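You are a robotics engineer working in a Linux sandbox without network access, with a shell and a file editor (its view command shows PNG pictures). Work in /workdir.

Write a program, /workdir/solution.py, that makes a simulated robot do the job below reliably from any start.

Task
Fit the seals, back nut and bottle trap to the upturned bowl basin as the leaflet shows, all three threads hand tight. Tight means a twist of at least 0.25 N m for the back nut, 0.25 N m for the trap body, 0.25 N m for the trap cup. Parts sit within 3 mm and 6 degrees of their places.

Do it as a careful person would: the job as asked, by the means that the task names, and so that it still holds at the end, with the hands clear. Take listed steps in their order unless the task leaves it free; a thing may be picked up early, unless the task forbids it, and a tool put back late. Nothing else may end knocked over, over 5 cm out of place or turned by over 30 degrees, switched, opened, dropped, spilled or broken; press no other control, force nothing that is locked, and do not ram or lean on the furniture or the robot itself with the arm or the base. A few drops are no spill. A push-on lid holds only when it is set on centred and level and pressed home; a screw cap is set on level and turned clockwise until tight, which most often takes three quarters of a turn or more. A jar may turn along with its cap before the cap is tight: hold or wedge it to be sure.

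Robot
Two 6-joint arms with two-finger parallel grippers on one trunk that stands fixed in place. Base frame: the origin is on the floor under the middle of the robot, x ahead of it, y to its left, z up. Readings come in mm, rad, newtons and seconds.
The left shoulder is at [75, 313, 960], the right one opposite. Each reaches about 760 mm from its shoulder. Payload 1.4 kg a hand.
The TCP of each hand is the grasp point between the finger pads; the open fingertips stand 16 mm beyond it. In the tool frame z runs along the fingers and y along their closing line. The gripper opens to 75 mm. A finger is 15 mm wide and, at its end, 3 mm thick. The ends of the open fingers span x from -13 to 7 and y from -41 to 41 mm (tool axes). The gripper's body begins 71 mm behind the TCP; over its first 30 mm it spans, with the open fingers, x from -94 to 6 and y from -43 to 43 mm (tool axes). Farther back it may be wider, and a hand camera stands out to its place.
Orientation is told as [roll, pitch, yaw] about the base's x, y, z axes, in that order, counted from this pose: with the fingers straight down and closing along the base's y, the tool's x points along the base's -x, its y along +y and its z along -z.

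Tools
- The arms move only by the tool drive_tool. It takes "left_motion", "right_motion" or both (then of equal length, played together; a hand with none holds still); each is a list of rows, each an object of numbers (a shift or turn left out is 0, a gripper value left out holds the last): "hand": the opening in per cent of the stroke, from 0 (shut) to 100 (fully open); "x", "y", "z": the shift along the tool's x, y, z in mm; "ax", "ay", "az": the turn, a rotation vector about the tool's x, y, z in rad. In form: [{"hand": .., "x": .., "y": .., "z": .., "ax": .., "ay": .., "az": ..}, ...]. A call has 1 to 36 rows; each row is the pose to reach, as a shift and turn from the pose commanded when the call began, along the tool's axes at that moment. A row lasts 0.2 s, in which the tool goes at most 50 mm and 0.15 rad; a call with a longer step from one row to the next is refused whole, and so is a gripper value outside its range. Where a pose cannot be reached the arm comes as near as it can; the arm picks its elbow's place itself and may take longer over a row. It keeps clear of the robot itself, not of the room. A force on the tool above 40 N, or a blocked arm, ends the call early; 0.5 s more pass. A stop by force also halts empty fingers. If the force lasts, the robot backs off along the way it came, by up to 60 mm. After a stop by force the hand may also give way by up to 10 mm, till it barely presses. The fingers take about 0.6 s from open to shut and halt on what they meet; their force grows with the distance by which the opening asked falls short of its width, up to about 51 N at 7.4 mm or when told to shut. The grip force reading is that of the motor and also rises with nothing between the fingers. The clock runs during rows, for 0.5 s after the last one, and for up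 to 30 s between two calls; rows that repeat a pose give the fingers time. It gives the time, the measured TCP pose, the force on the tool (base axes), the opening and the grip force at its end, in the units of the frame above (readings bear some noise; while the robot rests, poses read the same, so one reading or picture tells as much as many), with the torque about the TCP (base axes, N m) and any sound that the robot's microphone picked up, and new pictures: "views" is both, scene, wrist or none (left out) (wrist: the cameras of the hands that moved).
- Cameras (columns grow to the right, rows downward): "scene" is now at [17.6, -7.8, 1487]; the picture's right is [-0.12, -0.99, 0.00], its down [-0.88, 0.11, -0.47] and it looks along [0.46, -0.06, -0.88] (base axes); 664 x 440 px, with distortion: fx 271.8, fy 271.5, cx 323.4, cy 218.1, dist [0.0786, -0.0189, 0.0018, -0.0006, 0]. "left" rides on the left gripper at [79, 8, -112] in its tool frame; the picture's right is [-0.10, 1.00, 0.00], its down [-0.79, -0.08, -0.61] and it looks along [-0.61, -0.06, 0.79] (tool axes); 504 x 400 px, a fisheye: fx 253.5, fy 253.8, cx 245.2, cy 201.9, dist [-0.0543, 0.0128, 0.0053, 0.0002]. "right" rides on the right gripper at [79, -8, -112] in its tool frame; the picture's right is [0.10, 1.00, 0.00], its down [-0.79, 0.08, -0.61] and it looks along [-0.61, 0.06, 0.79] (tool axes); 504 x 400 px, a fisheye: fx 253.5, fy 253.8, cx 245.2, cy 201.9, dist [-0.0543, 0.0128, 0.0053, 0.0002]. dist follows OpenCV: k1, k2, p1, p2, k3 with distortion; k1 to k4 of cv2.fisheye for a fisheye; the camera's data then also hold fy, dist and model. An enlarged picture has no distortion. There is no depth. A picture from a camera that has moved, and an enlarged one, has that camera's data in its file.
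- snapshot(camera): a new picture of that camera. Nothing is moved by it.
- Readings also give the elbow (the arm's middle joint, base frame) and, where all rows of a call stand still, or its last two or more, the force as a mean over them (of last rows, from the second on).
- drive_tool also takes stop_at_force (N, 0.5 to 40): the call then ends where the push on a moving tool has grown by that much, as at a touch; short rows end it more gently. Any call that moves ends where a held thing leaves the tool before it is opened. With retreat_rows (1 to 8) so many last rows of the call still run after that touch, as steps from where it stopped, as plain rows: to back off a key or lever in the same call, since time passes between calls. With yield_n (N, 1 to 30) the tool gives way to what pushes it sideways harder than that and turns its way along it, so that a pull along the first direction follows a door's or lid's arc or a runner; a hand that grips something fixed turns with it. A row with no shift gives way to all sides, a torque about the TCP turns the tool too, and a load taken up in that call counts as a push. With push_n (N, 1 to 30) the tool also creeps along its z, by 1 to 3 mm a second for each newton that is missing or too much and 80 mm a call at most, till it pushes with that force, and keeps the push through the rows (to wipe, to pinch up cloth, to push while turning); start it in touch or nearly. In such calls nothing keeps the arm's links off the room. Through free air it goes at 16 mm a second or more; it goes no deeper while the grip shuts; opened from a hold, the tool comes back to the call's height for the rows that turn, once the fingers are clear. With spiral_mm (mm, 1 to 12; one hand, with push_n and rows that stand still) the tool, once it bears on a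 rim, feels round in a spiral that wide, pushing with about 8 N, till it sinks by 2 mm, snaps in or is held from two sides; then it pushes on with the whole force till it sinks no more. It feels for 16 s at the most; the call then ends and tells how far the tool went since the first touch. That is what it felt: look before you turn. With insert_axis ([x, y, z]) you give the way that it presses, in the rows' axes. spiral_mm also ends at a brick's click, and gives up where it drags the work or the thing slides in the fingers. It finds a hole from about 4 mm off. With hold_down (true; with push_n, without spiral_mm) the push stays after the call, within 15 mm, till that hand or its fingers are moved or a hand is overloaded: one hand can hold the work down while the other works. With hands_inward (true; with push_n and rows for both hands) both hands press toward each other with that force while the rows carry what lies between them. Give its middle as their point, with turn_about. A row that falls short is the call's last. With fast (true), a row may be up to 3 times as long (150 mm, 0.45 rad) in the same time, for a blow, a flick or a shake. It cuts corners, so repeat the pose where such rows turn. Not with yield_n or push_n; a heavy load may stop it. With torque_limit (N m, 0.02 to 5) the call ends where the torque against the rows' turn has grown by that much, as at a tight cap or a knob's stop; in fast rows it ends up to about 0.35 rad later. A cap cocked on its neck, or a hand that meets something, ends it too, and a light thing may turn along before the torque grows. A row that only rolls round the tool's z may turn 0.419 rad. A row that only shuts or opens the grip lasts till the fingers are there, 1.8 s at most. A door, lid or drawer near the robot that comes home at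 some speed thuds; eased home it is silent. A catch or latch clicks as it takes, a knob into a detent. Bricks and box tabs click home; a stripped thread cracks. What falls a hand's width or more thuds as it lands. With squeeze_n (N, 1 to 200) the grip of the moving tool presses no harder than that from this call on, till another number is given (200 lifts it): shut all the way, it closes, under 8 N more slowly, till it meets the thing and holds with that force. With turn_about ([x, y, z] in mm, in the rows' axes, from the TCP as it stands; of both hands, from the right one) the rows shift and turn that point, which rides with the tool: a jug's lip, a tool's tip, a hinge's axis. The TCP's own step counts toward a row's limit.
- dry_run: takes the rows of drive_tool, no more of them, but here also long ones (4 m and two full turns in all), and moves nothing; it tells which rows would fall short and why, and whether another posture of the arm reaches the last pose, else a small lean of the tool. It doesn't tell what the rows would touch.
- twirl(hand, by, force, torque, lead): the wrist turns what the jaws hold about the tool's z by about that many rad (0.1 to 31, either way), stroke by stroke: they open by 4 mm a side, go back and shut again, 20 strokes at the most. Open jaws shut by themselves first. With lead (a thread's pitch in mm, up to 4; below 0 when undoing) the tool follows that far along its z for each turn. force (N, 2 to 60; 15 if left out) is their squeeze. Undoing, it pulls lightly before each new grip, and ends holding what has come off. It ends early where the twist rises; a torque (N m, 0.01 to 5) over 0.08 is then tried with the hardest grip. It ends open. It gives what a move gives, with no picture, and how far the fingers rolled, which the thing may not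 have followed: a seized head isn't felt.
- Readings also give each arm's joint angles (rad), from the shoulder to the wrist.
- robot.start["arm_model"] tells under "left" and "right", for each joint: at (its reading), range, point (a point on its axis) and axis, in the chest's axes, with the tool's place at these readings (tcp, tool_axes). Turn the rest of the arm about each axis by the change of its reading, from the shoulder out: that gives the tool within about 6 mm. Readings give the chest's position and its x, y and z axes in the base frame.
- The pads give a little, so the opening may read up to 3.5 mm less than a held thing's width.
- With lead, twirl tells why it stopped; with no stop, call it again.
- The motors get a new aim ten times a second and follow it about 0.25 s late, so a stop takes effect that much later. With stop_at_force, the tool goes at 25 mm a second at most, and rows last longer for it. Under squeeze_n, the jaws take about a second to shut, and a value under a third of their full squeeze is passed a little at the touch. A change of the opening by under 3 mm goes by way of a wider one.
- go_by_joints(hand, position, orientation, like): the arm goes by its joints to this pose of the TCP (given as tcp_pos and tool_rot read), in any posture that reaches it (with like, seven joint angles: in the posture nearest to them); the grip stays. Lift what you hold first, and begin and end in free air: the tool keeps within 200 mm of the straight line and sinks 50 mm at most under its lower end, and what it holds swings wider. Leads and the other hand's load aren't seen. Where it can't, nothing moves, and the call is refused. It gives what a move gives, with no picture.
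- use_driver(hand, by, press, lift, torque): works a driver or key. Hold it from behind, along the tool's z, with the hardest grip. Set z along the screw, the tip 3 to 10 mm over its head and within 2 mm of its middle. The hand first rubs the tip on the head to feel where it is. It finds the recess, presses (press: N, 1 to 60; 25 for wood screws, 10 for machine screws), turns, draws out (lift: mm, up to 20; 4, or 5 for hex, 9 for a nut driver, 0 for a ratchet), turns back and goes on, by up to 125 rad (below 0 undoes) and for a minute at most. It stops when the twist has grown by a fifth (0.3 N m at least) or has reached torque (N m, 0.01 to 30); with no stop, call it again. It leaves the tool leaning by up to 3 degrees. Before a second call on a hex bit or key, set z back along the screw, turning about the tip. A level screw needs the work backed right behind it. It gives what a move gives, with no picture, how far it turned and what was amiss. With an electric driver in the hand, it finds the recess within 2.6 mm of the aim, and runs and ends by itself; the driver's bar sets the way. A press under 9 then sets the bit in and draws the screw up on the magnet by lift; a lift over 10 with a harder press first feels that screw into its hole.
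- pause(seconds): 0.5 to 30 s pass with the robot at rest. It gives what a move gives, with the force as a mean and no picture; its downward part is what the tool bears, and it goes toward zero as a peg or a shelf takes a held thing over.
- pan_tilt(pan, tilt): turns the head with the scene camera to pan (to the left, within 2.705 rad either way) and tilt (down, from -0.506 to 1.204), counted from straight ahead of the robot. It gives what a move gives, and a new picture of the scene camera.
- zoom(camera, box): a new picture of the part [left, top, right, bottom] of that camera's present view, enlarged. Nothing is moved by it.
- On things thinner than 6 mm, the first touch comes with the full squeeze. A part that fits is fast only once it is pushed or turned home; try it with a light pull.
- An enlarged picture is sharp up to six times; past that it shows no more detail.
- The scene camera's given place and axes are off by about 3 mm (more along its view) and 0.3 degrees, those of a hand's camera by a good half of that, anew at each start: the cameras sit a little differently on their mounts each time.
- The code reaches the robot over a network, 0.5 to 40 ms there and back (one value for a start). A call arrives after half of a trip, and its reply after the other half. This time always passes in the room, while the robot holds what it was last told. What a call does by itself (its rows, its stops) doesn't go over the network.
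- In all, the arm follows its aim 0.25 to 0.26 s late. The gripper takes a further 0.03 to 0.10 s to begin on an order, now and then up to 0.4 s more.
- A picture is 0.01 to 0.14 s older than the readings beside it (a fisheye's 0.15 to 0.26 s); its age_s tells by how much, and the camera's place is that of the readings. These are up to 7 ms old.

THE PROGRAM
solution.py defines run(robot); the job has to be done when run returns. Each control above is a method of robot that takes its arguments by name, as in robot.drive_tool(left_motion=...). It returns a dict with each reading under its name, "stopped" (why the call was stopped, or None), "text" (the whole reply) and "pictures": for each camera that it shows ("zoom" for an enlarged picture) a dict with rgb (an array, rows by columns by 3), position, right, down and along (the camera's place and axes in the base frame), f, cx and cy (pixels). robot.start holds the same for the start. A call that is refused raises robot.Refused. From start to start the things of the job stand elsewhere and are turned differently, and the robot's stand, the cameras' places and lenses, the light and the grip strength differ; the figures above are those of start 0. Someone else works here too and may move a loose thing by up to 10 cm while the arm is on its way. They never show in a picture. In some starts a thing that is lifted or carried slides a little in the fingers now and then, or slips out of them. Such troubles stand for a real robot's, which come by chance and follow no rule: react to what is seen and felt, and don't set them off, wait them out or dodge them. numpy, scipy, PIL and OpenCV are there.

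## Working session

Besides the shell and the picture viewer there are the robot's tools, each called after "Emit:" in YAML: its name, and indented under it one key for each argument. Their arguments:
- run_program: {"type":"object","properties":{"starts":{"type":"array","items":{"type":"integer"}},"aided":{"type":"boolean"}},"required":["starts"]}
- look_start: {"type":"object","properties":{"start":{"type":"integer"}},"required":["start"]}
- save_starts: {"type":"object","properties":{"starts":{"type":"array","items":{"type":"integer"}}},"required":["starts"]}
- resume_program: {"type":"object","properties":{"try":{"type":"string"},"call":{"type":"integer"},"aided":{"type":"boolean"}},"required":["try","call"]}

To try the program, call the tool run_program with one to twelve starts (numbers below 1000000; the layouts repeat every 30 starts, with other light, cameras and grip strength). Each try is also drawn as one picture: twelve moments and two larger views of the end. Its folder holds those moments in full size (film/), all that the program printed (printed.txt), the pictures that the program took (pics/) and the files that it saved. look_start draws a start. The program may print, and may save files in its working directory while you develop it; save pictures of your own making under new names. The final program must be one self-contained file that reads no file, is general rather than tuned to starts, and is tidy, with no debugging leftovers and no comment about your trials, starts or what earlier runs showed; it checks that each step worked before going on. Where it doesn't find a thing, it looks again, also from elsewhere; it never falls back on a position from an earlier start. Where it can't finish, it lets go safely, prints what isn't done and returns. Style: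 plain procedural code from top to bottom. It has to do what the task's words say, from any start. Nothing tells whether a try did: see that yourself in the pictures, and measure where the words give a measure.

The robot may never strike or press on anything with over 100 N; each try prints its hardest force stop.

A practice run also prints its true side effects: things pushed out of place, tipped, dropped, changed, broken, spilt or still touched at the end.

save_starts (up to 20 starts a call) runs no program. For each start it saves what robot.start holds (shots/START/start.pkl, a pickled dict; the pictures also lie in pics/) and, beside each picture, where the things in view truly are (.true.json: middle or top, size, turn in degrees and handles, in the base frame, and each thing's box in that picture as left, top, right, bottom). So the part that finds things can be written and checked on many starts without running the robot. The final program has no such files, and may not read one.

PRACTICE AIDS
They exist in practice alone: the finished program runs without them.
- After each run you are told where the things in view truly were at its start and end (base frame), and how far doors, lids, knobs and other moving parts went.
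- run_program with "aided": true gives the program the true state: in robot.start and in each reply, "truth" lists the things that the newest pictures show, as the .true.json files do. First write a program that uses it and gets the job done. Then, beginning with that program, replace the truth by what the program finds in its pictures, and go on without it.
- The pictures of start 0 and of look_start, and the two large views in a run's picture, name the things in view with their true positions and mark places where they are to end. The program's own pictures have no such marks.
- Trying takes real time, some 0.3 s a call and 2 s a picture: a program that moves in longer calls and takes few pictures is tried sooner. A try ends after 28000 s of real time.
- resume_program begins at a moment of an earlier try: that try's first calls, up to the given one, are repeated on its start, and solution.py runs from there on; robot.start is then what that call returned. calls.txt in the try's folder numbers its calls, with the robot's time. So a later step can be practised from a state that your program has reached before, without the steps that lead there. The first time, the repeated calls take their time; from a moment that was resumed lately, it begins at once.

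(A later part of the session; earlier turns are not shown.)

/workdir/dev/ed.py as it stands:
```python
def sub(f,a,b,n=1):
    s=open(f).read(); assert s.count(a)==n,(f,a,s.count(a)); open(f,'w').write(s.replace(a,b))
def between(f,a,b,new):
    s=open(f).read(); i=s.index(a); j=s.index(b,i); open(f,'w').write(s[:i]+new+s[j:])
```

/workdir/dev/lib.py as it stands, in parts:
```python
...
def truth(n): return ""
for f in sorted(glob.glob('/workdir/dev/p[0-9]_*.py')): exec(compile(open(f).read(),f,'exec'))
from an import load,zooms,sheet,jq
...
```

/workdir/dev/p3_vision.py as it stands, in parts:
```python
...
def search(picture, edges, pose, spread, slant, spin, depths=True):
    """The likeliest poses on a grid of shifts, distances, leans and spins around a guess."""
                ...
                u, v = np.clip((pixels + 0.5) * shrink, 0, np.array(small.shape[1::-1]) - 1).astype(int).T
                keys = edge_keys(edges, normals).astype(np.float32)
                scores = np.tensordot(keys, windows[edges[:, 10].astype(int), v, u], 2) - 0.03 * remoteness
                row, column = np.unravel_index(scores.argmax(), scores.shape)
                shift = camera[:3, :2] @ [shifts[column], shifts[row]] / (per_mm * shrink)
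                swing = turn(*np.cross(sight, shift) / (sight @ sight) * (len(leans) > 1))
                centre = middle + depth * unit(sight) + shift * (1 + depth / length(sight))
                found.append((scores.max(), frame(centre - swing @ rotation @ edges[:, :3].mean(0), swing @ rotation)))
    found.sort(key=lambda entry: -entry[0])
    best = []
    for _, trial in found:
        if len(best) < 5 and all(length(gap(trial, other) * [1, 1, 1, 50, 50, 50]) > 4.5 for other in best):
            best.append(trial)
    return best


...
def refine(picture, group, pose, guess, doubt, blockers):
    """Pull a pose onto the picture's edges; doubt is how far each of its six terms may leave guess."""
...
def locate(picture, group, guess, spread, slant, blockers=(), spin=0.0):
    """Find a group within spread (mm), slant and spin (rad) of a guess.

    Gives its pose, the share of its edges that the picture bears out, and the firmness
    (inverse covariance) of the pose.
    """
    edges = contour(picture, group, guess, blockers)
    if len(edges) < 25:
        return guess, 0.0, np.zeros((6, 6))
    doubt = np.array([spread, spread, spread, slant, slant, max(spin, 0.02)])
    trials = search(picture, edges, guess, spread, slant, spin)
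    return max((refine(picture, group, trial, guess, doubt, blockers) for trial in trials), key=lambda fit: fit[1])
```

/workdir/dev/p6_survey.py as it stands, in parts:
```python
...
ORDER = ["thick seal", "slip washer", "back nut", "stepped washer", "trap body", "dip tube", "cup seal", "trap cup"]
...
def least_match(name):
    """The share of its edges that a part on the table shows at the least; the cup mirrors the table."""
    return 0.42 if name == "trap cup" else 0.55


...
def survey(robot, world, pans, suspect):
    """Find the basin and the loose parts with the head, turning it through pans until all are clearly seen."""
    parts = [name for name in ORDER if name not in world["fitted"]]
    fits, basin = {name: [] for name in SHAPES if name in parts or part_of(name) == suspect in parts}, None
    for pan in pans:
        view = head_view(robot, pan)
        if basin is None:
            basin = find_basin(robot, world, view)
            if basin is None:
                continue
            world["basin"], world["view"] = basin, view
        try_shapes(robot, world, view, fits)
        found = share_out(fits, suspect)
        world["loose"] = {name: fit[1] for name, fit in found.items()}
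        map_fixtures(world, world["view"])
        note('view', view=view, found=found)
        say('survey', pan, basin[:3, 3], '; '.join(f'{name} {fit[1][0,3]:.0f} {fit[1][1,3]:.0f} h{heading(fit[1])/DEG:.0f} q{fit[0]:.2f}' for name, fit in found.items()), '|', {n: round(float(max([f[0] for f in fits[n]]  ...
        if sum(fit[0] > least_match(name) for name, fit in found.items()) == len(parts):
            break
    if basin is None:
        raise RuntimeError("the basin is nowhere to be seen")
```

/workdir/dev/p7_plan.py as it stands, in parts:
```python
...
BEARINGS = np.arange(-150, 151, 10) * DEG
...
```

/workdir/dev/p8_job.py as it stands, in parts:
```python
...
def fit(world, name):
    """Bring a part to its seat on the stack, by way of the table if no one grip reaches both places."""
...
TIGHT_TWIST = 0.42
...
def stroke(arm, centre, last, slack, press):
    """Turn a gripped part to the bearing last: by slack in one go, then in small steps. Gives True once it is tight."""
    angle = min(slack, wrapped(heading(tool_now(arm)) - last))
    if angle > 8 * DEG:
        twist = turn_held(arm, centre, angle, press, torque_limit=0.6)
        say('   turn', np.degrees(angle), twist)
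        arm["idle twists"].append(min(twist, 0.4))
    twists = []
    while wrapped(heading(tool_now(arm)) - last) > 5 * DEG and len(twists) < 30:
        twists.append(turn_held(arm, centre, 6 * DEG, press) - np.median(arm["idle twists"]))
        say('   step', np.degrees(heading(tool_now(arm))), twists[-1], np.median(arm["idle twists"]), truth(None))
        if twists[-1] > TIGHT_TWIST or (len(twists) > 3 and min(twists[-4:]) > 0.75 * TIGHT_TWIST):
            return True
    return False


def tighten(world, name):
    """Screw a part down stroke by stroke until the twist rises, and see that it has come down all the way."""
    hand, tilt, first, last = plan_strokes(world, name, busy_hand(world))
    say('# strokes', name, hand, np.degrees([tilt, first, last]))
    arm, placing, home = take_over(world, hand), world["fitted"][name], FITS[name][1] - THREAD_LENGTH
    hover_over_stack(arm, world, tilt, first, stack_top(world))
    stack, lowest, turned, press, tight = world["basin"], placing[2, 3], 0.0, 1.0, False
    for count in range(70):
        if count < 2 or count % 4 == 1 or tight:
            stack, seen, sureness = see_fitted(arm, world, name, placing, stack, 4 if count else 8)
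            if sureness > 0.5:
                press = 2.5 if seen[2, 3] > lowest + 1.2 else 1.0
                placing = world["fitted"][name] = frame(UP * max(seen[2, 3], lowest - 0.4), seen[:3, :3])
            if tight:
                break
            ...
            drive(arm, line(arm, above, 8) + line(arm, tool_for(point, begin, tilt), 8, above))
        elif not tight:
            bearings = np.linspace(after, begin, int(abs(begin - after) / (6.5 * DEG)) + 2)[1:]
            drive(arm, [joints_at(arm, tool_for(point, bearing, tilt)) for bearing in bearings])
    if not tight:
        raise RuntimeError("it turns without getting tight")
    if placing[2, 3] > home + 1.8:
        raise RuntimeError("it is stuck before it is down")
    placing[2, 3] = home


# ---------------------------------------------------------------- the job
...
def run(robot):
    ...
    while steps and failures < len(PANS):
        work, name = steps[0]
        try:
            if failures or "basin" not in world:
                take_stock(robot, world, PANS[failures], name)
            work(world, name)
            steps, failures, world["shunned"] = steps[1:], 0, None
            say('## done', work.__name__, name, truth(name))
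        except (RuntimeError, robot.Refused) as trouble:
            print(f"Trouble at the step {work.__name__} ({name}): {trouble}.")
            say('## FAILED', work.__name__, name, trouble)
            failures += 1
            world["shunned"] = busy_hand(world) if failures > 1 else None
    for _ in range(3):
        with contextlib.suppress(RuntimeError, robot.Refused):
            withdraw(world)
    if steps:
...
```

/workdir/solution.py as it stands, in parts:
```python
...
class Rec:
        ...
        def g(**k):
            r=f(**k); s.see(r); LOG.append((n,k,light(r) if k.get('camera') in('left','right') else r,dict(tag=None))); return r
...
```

Emit:
run_program:
  starts: [361,384,371,387,393,400]
  aided: true

```text
start 361: the program ran to its end; ended at 233 s after 76 calls; force stops 0; side effects: none; picture: runs/036_start361/film.png
truly, at the start (base frame, mm): thick seal middle [693.0, 251.0, 729.0], turned 141.0 degrees; slip washer middle [438.0, 249.0, 742.0], turned -80.0 degrees; stepped washer middle [451.0, 175.0, 745.0], turned -80.0 degrees; dip tube middle [648.0, -455.0, 756.0], turned -11.0 degrees; cup seal middle [464.0, 102.0, 742.0], turned -80.0 degrees; back nut middle [355.0, -138.0, 731.0], turned -86.0 degrees; trap body middle [461.0, -448.0, 758.0], turned 115.0 degrees; trap cup middle [578.0, -390.0, 751.0], turned -117.0 degrees; washer board middle [451.0, 175.0, 732.0], turned -80.0 degrees
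truly, at the end (base frame, mm): thick seal middle [693.0, 251.0, 729.0], turned 141.0 degrees; slip washer middle [438.0, 249.0, 742.0], turned -80.0 degrees; stepped washer middle [451.0, 175.0, 745.0], turned -80.0 degrees; dip tube middle [648.0, -455.0, 756.0], turned -11.0 degrees; cup seal middle [464.0, 102.0, 742.0], turned -80.0 degrees; back nut middle [355.0, -138.0, 731.0], turned -86.0 degrees; trap body middle [461.0, -448.0, 758.0], turned 115.0 degrees; trap cup middle [544.0, -438.0, 754.0], turned -9.0 degrees

start 384: the program ran to its end; ended at 784 s after 281 calls; force stops 0; side effects: none; picture: runs/036_start384/film.png
truly, at the start (base frame, mm): thick seal middle [639.0, 74.0, 729.0], turned 6.0 degrees; slip washer middle [395.0, 280.0, 742.0], turned -72.0 degrees; stepped washer middle [418.0, 209.0, 745.0], turned -72.0 degrees; dip tube middle [680.0, -308.0, 756.0], turned -86.0 degrees; cup seal middle [441.0, 138.0, 742.0], turned -72.0 degrees; back nut middle [545.0, 132.0, 731.0], turned -12.0 degrees; trap body middle [423.0, -328.0, 758.0], turned -140.0 degrees; trap cup middle [459.0, -477.0, 751.0], turned -65.0 degrees; washer board middle [418.0, 209.0, 732.0], turned -72.0 degrees; bowl basin middle [535.0, -100.0, 782.0], turned -90.0 degrees
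truly, at the end (base frame, mm): thick seal middle [639.0, 74.0, 729.0], turned 6.0 degrees; slip washer middle [395.0, 280.0, 742.0], turned -72.0 degrees; stepped washer middle [418.0, 209.0, 745.0], turned -72.0 degrees; dip tube middle [680.0, -308.0, 756.0], turned -86.0 degrees; cup seal middle [441.0, 138.0, 742.0], turned -72.0 degrees; back nut middle [545.0, 132.0, 731.0], turned -12.0 degrees; trap body middle [384.0, -277.0, 758.0], turned -54.0 degrees; trap cup middle [346.0, -561.0, 751.0], turned -71.0 degrees; washer board middle [418.0, 209.0, 732.0], turned -72.0 degrees

start 371: the program ran to its end; ended at 892 s after 290 calls; force stops 0; side effects: none; picture: runs/036_start371/film.png
truly, at the start (base frame, mm): thick seal middle [541.0, 290.0, 729.0], turned 5.0 degrees; slip washer middle [423.0, 129.0, 742.0], turned -84.0 degrees; stepped washer middle [430.0, 54.0, 745.0], turned -84.0 degrees; dip tube middle [459.0, -481.0, 756.0], turned 158.0 degrees; cup seal middle [437.0, -20.0, 742.0], turned -84.0 degrees; back nut middle [677.0, 207.0, 731.0], turned 101.0 degrees; trap body middle [524.0, -373.0, 758.0], turned -111.0 degrees; trap cup middle [622.0, -389.0, 751.0], turned 131.0 degrees; bowl basin middle [535.0, -200.0, 782.0], turned -90.0 degrees; washer board middle [430.0, 54.0, 732.0], turned -84.0 degrees
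truly, at the end (base frame, mm): thick seal middle [541.0, 290.0, 729.0], turned 5.0 degrees; slip washer middle [423.0, 129.0, 742.0], turned -84.0 degrees; stepped washer middle [430.0, 54.0, 745.0], turned -84.0 degrees; dip tube middle [459.0, -481.0, 756.0], turned 158.0 degrees; cup seal middle [437.0, -20.0, 742.0], turned -84.0 degrees; back nut middle [677.0, 207.0, 731.0], turned 101.0 degrees; trap body middle [371.0, -322.0, 758.0], turned -173.0 degrees; trap cup middle [354.0, -106.0, 751.0], turned 47.0 degrees

start 387: the program ran to its end; ended at 505 s after 186 calls; force stops 0; side effects: none; picture: runs/036_start387/film.png
truly, at the start (base frame, mm): thick seal middle [562.0, 283.0, 729.0], turned -18.0 degrees; slip washer middle [458.0, 303.0, 742.0], turned -96.0 degrees; stepped washer middle [450.0, 228.0, 745.0], turned -96.0 degrees; dip tube middle [373.0, -360.0, 756.0], turned -44.0 degrees; cup seal middle [441.0, 153.0, 742.0], turned -96.0 degrees; back nut middle [580.0, 159.0, 731.0], turned -61.0 degrees; trap body middle [494.0, -264.0, 758.0], turned 63.0 degrees; trap cup middle [492.0, -439.0, 751.0], turned 113.0 degrees; washer board middle [450.0, 228.0, 732.0], turned -96.0 degrees; bowl basin middle [535.0, -50.0, 782.0], turned -90.0 degrees
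truly, at the end (base frame, mm): thick seal middle [562.0, 283.0, 729.0], turned -18.0 degrees; slip washer middle [458.0, 303.0, 742.0], turned -96.0 degrees; stepped washer middle [450.0, 228.0, 745.0], turned -96.0 degrees; dip tube middle [373.0, -360.0, 756.0], turned -44.0 degrees; cup seal middle [441.0, 153.0, 742.0], turned -96.0 degrees; back nut middle [580.0, 159.0, 731.0], turned -61.0 degrees; trap body middle [441.0, -165.0, 758.0], turned -176.0 degrees; trap cup middle [412.0, -438.0, 751.0], turned -106.0 degrees; washer board middle [450.0, 228.0, 732.0], turned -96.0 degrees

start 393: the program ran to its end; ended at 675 s after 245 calls; force stops 0; side effects: none; picture: runs/036_start393/film.png
truly, at the start (base frame, mm): thick seal middle [363.0, 267.0, 729.0], turned 111.0 degrees; slip washer middle [493.0, 230.0, 742.0], turned -90.0 degrees; stepped washer middle [492.0, 155.0, 745.0], turned -90.0 degrees; dip tube middle [532.0, -361.0, 756.0], turned -78.0 degrees; cup seal middle [492.0, 80.0, 742.0], turned -90.0 degrees; back nut middle [623.0, 82.0, 731.0], turned -108.0 degrees; trap body middle [607.0, -295.0, 758.0], turned -173.0 degrees; trap cup middle [463.0, -281.0, 751.0], turned 127.0 degrees; washer board middle [492.0, 155.0, 732.0], turned -90.0 degrees; bowl basin middle [535.0, -100.0, 782.0], turned -90.0 degrees
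truly, at the end (base frame, mm): thick seal middle [363.0, 267.0, 729.0], turned 111.0 degrees; slip washer middle [493.0, 230.0, 742.0], turned -90.0 degrees; stepped washer middle [492.0, 155.0, 745.0], turned -90.0 degrees; dip tube middle [531.0, -362.0, 756.0], turned -57.0 degrees; cup seal middle [492.0, 80.0, 742.0], turned -90.0 degrees; back nut middle [623.0, 82.0, 731.0], turned -108.0 degrees; trap body middle [347.0, -457.0, 758.0], turned -156.0 degrees; trap cup middle [347.0, -174.0, 751.0], turned -5.0 degrees

start 400: the program ran to its end; ended at 638 s after 215 calls; force stops 0; side effects: none; picture: runs/036_start400/film.png
truly, at the start (base frame, mm): thick seal middle [557.0, 237.0, 729.0], turned -32.0 degrees; slip washer middle [364.0, 186.0, 742.0], turned -84.0 degrees; stepped washer middle [372.0, 112.0, 745.0], turned -84.0 degrees; dip tube middle [566.0, -576.0, 756.0], turned -81.0 degrees; cup seal middle [380.0, 37.0, 742.0], turned -84.0 degrees; back nut middle [669.0, 86.0, 731.0], turned 125.0 degrees; trap body middle [541.0, -482.0, 758.0], turned 88.0 degrees; trap cup middle [637.0, -430.0, 751.0], turned 104.0 degrees; washer board middle [372.0, 112.0, 732.0], turned -84.0 degrees
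truly, at the end (base frame, mm): thick seal middle [557.0, 237.0, 729.0], turned -32.0 degrees; slip washer middle [364.0, 186.0, 742.0], turned -84.0 degrees; stepped washer middle [372.0, 112.0, 745.0], turned -84.0 degrees; dip tube middle [566.0, -576.0, 756.0], turned -81.0 degrees; cup seal middle [380.0, 37.0, 742.0], turned -84.0 degrees; back nut middle [669.0, 86.0, 731.0], turned 125.0 degrees; trap body middle [359.0, -687.0, 758.0], turned -56.0 degrees; trap cup middle [381.0, -315.0, 751.0], turned 38.0 degrees
```

```bash
cd /workdir/runs; for d in 036_*; do echo == $d; grep -E "##|# turn|# closer|FAR|STOP" $d/trace.txt | cut -c1-170; tail -1 $d/trace.txt; done
```

```text
== 036_start361
81s c37 n7 ## dropped trap cup [520.00 -560.00 728.24] 109.84 66.92 T[544.0, -438.0] z-6 yaw-9 tilt90
151s c54 n9 # closer trap cup on its side trap cup on its side [0.49 0.67 0.50 0.37 0.51 0.47 0.43 0.46] T[544.0, -438.0] z-6 yaw-9 tilt90
151s c54 n9 ## FAILED trap cup it has fallen over, and neither arm can stand it up T[544.0, -438.0] z-6 yaw-9 tilt90
220s c71 n11 # closer trap cup on its side trap cup on its side [0.49 0.70 0.43 0.44 0.54 0.46 0.46 0.46] T[544.0, -438.0] z-6 yaw-9 tilt90
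220s c71 n11 ## FAILED trap cup it has fallen over, and neither arm can stand it up T[544.0, -438.0] z-6 yaw-9 tilt90
cpu 140
== 036_start371
84s c38 n7 ## dropped trap cup [380.00 -385.00 719.86] 85.81 80.87 T[362.0, -421.0] z0 yaw-73 tilt180
149s c56 n9 # closer trap cup upside down trap cup upside down [0.60 0.44 0.56 0.44 0.39 0.43 0.47 0.85] T[362.0, -421.0] z0 yaw-73 tilt180
149s c56 n9 # turn over trap cup upside down right [48.00 20.00 -90.00 -70.00] [345.00 -315.00 720.08]
253s c90 n14 # closer trap cup on its side trap cup on its side [0.44 0.75 0.57 0.45 0.63 0.55 0.48 0.46] T[370.0, -318.0] z-3 yaw-159 tilt90
253s c90 n14 # turn over trap cup on its side right [48.00 -69.04 -90.00 90.00] [345.00 -210.00 720.04]
280s c101 n17 STOP stopped in row 9 (right hand): the held thing left the tool; the commanded pose is now the measured one []
281s c102 n17 ## FAILED trap cup stopped in row 9 (right hand): the held thing left the tool; the commanded pose is now the measured one T[356.0, -329.0] z-5 yaw-155 tilt
339s c118 n19 # closer trap cup on its side trap cup on its side [0.55 0.77 0.41 0.46 0.72 0.45 0.44 0.55] T[356.0, -329.0] z-5 yaw-155 tilt90
339s c118 n19 # turn over trap cup on its side right [48.00 -64.85 -90.00 90.00] [345.00 -210.00 719.85]
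443s c151 n24 # closer trap cup trap cup [0.75 0.43 0.41 0.49 0.45 0.38 0.48 0.66] T[355.0, -214.0] z0 yaw-9 tilt0
443s c152 n24 ## result trap cup True T[355.0, -214.0] z0 yaw-9 tilt0
476s c166 n27 ## dropped trap body [380.00 -385.00 719.71] 125.24 63.21 T[371.0, -322.0] z0 yaw-173 tilt0
485s c181 n29 ## result trap body True T[371.0, -322.0] z0 yaw-173 tilt0
575s c195 n32 ## dropped trap cup [555.00 -490.00 719.82] 83.06 60.71 T[565.0, -398.0] z0 yaw-122 tilt180
642s c212 n34 # closer trap cup upside down trap cup upside down [0.67 0.50 0.51 0.46 0.50 0.43 0.39 0.88] T[565.0, -398.0] z0 yaw-122 tilt180
642s c212 n34 # turn over trap cup upside down right [48.00 0.00 -90.00 -120.00] [345.00 -560.00 720.07]
758s c247 n39 # closer trap cup on its side trap cup on its side [0.39 0.74 0.44 0.44 0.62 0.46 0.44 0.43] T[359.0, -560.0] z-11 yaw150 tilt90
758s c247 n39 # turn over trap cup on its side right [48.00 -110.50 -90.00 100.00] [345.00 -105.00 719.97]
879s c284 n44 # closer trap cup trap cup [0.73 0.43 0.46 0.49 0.37 0.41 0.38 0.54] T[354.0, -106.0] z0 yaw47 tilt0
879s c285 n44 ## result trap cup True T[354.0, -106.0] z0 yaw47 tilt0
cpu 468
== 036_start384
63s c29 n6 STOP stopped in row 8 (right hand): the held thing left the tool; the commanded pose is now the measured one []
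64s c30 n6 ## setup failed trap cup stopped in row 8 (right hand): the held thing left the tool; the commanded pose is now the measured one
114s c45 n8 # closer trap cup trap cup [0.68 0.40 0.46 0.47 0.39 0.39 0.43 0.53] T[463.0, -470.0] z0 yaw-65 tilt0
114s c46 n8 ## result trap cup True T[463.0, -470.0] z0 yaw-65 tilt0
152s c63 n11 ## dropped trap body [520.00 -315.00 721.12] 108.57 74.21 T[558.0, -312.0] z-11 yaw-177 tilt90
212s c79 n13 # closer trap body on its side trap body on its side [0.39 0.63 0.43 0.37 0.60 0.39 0.41 0.39] T[558.0, -312.0] z-11 yaw-177 tilt90
212s c79 n13 # turn over trap body on its side right [-20.00 -257.19 -0.00 60.00] [345.00 -315.00 721.17]
238s c88 n15 ## FAILED trap body the fingers missed it T[560.0, -309.0] z-10 yaw-173 tilt90
297s c104 n17 # closer trap body on its side trap body on its side [0.41 0.69 0.44 0.40 0.47 0.43 0.38 0.42] T[559.0, -309.0] z-10 yaw-172 tilt90
297s c104 n17 # turn over trap body on its side right [-20.00 -261.75 -0.00 50.00] [345.00 -385.00 721.21]
409s c144 n22 # closer trap body on its side trap body on its side [0.40 0.63 0.47 0.45 0.48 0.41 0.44 0.39] T[358.0, -361.0] z-11 yaw137 tilt90
409s c144 n22 # turn over trap body on its side right [48.00 45.07 -90.00 -70.00] [380.00 -280.00 721.13]
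462s c175 n27 ## result trap body True T[384.0, -277.0] z0 yaw-54 tilt0
529s c189 n30 ## dropped trap cup [485.00 -385.00 721.17] 99.32 74.23 T[489.0, -467.0] z0 yaw134 tilt180
580s c205 n32 # closer trap cup upside down trap cup upside down [0.64 0.41 0.48 0.45 0.42 0.45 0.42 0.84] T[489.0, -467.0] z0 yaw134 tilt180
580s c205 n32 # turn over trap cup upside down right [48.00 -20.00 -90.00 40.00] [345.00 -455.00 721.15]
672s c239 n37 # closer trap cup on its side trap cup on its side [0.39 0.71 0.35 0.41 0.62 0.39 0.39 0.43] T[353.0, -450.0] z-12 yaw130 tilt90
672s c239 n37 # turn over trap cup on its side right [48.00 40.61 -90.00 -120.00] [345.00 -560.00 721.15]
772s c275 n42 # closer trap cup trap cup [0.78 0.38 0.54 0.42 0.36 0.48 0.45 0.55] T[346.0, -561.0] z0 yaw-71 tilt0
772s c276 n42 ## result trap cup True T[346.0, -561.0] z0 yaw-71 tilt0
cpu 378
== 036_start387
78s c35 n7 ## dropped trap cup [590.00 -350.00 719.24] 125.37 81.35 T[490.0, -519.0] z0 yaw4 tilt0
121s c49 n9 # closer trap cup trap cup [0.71 0.40 0.53 0.37 0.36 0.46 0.39 0.53] T[490.0, -519.0] z0 yaw4 tilt0
121s c50 n9 ## result trap cup True T[490.0, -519.0] z0 yaw4 tilt0
154s c64 n12 ## dropped trap body [485.00 -350.00 719.18] 116.13 66.01 T[441.0, -165.0] z0 yaw-176 tilt0
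166s c77 n14 ## result trap body True T[441.0, -165.0] z0 yaw-176 tilt0
225s c91 n17 ## dropped trap cup [485.00 -350.00 719.19] 115.36 70.45 T[489.0, -244.0] z0 yaw-97 tilt180
271s c104 n19 # closer trap cup upside down trap cup upside down [0.60 0.42 0.49 0.47 0.51 0.51 0.44 0.82] T[489.0, -244.0] z0 yaw-97 tilt180
271s c104 n19 # turn over trap cup upside down right [48.00 70.00 -90.00 -110.00] [380.00 -490.00 719.24]
360s c134 n24 # closer trap cup on its side trap cup on its side [0.39 0.72 0.44 0.48 0.65 0.44 0.45 0.38] T[380.0, -490.0] z-7 yaw160 tilt90
360s c134 n24 # turn over trap cup on its side right [48.00 -109.35 -90.00 -100.00] [485.00 -385.00 719.27]
448s c166 n29 # closer trap cup trap cup on its side [0.22 0.28 0.24 0.21 0.27 0.22 0.21 0.20] T[412.0, -438.0] z0 yaw-106 tilt0
448s c166 n29 ## FAILED trap cup it isn't where it lay T[412.0, -438.0] z0 yaw-106 tilt0
493s c180 n31 # closer trap cup trap cup [0.72 0.40 0.44 0.45 0.35 0.39 0.36 0.53] T[412.0, -438.0] z0 yaw-106 tilt0
493s c181 n31 ## result trap cup True T[412.0, -438.0] z0 yaw-106 tilt0
cpu 225
== 036_start393
79s c36 n7 ## dropped trap cup [555.00 -455.00 718.84] 115.38 60.40 T[454.0, -575.0] z-11 yaw-40 tilt90
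127s c50 n9 # closer trap cup on its side trap cup on its side [0.45 0.77 0.40 0.42 0.66 0.42 0.40 0.44] T[454.0, -575.0] z-11 yaw-40 tilt90
127s c50 n9 # turn over trap cup on its side right [-42.00 66.98 90.00 -70.00] [345.00 -315.00 718.43]
220s c82 n15 # closer trap cup trap cup [0.79 0.41 0.41 0.54 0.38 0.45 0.51 0.56] T[340.0, -305.0] z0 yaw-122 tilt0
220s c83 n15 ## result trap cup True T[340.0, -305.0] z0 yaw-122 tilt0
257s c99 n18 ## dropped trap body [520.00 -455.00 718.44] 113.62 71.34 T[625.0, -341.0] z-11 yaw120 tilt90
312s c113 n20 # closer trap body on its side trap body on its side [0.35 0.82 0.38 0.36 0.53 0.34 0.36 0.37] T[625.0, -341.0] z-11 yaw120 tilt90
312s c113 n20 # turn over trap body on its side right [48.00 20.74 -90.00 40.00] [345.00 -455.00 718.55]
362s c143 n25 ## result trap body True T[347.0, -457.0] z0 yaw-156 tilt0
430s c159 n28 ## dropped trap cup [450.00 -315.00 718.47] 92.67 73.18 T[452.0, -219.0] z0 yaw-18 tilt180
480s c174 n30 # closer trap cup upside down trap cup upside down [0.69 0.44 0.49 0.56 0.49 0.50 0.48 0.83] T[452.0, -219.0] z0 yaw-18 tilt180
480s c174 n30 # turn over trap cup upside down right [48.00 50.00 -90.00 -60.00] [345.00 -245.00 718.62]
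567s c206 n35 # closer trap cup on its side trap cup on its side [0.43 0.82 0.42 0.43 0.60 0.47 0.48 0.47] T[357.0, -245.0] z-7 yaw-150 tilt90
567s c206 n35 # turn over trap cup on its side right [48.00 -59.58 -90.00 100.00] [345.00 -175.00 718.48]
662s c239 n40 # closer trap cup trap cup [0.74 0.40 0.35 0.51 0.44 0.36 0.42 0.54] T[347.0, -174.0] z0 yaw-5 tilt0
662s c240 n40 ## result trap cup True T[347.0, -174.0] z0 yaw-5 tilt0
cpu 294
== 036_start400
83s c35 n7 ## dropped trap cup [415.00 -315.00 719.66] 75.38 69.52 T[432.0, -258.0] z0 yaw34 tilt180
140s c49 n9 # closer trap cup upside down trap cup upside down [0.57 0.41 0.42 0.56 0.50 0.46 0.47 0.77] T[432.0, -258.0] z0 yaw34 tilt180
140s c49 n9 # turn over trap cup upside down right [48.00 40.00 -90.00 -80.00] [380.00 -315.00 719.61]
239s c82 n14 # closer trap cup on its side trap cup on its side [0.45 0.74 0.43 0.42 0.63 0.45 0.41 0.43] T[387.0, -316.0] z-5 yaw-170 tilt90
239s c82 n14 # turn over trap cup on its side right [48.00 -71.24 -90.00 -100.00] [380.00 -420.00 719.51]
338s c113 n19 # closer trap cup trap cup [0.71 0.38 0.46 0.48 0.37 0.46 0.40 0.59] T[381.0, -423.0] z0 yaw92 tilt0
338s c114 n19 ## result trap cup True T[381.0, -423.0] z0 yaw92 tilt0
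376s c131 n22 ## dropped trap body [485.00 -595.00 719.51] 117.12 84.88 T[359.0, -687.0] z0 yaw-56 tilt0
386s c147 n24 ## result trap body True T[359.0, -687.0] z0 yaw-56 tilt0
462s c161 n27 ## dropped trap cup [450.00 -350.00 719.52] 114.41 65.07 T[501.0, -493.0] z-9 yaw20 tilt90
524s c176 n29 # closer trap cup on its side trap cup on its side [0.39 0.79 0.38 0.40 0.53 0.41 0.38 0.41] T[501.0, -493.0] z-9 yaw20 tilt90
524s c176 n29 # turn over trap cup on its side right [48.00 -70.17 -90.00 -80.00] [380.00 -315.00 719.50]
626s c209 n34 # closer trap cup trap cup [0.67 0.43 0.45 0.55 0.42 0.45 0.44 0.56] T[381.0, -315.0] z0 yaw38 tilt0
626s c210 n34 ## result trap cup True T[381.0, -315.0] z0 yaw38 tilt0
cpu 319
```

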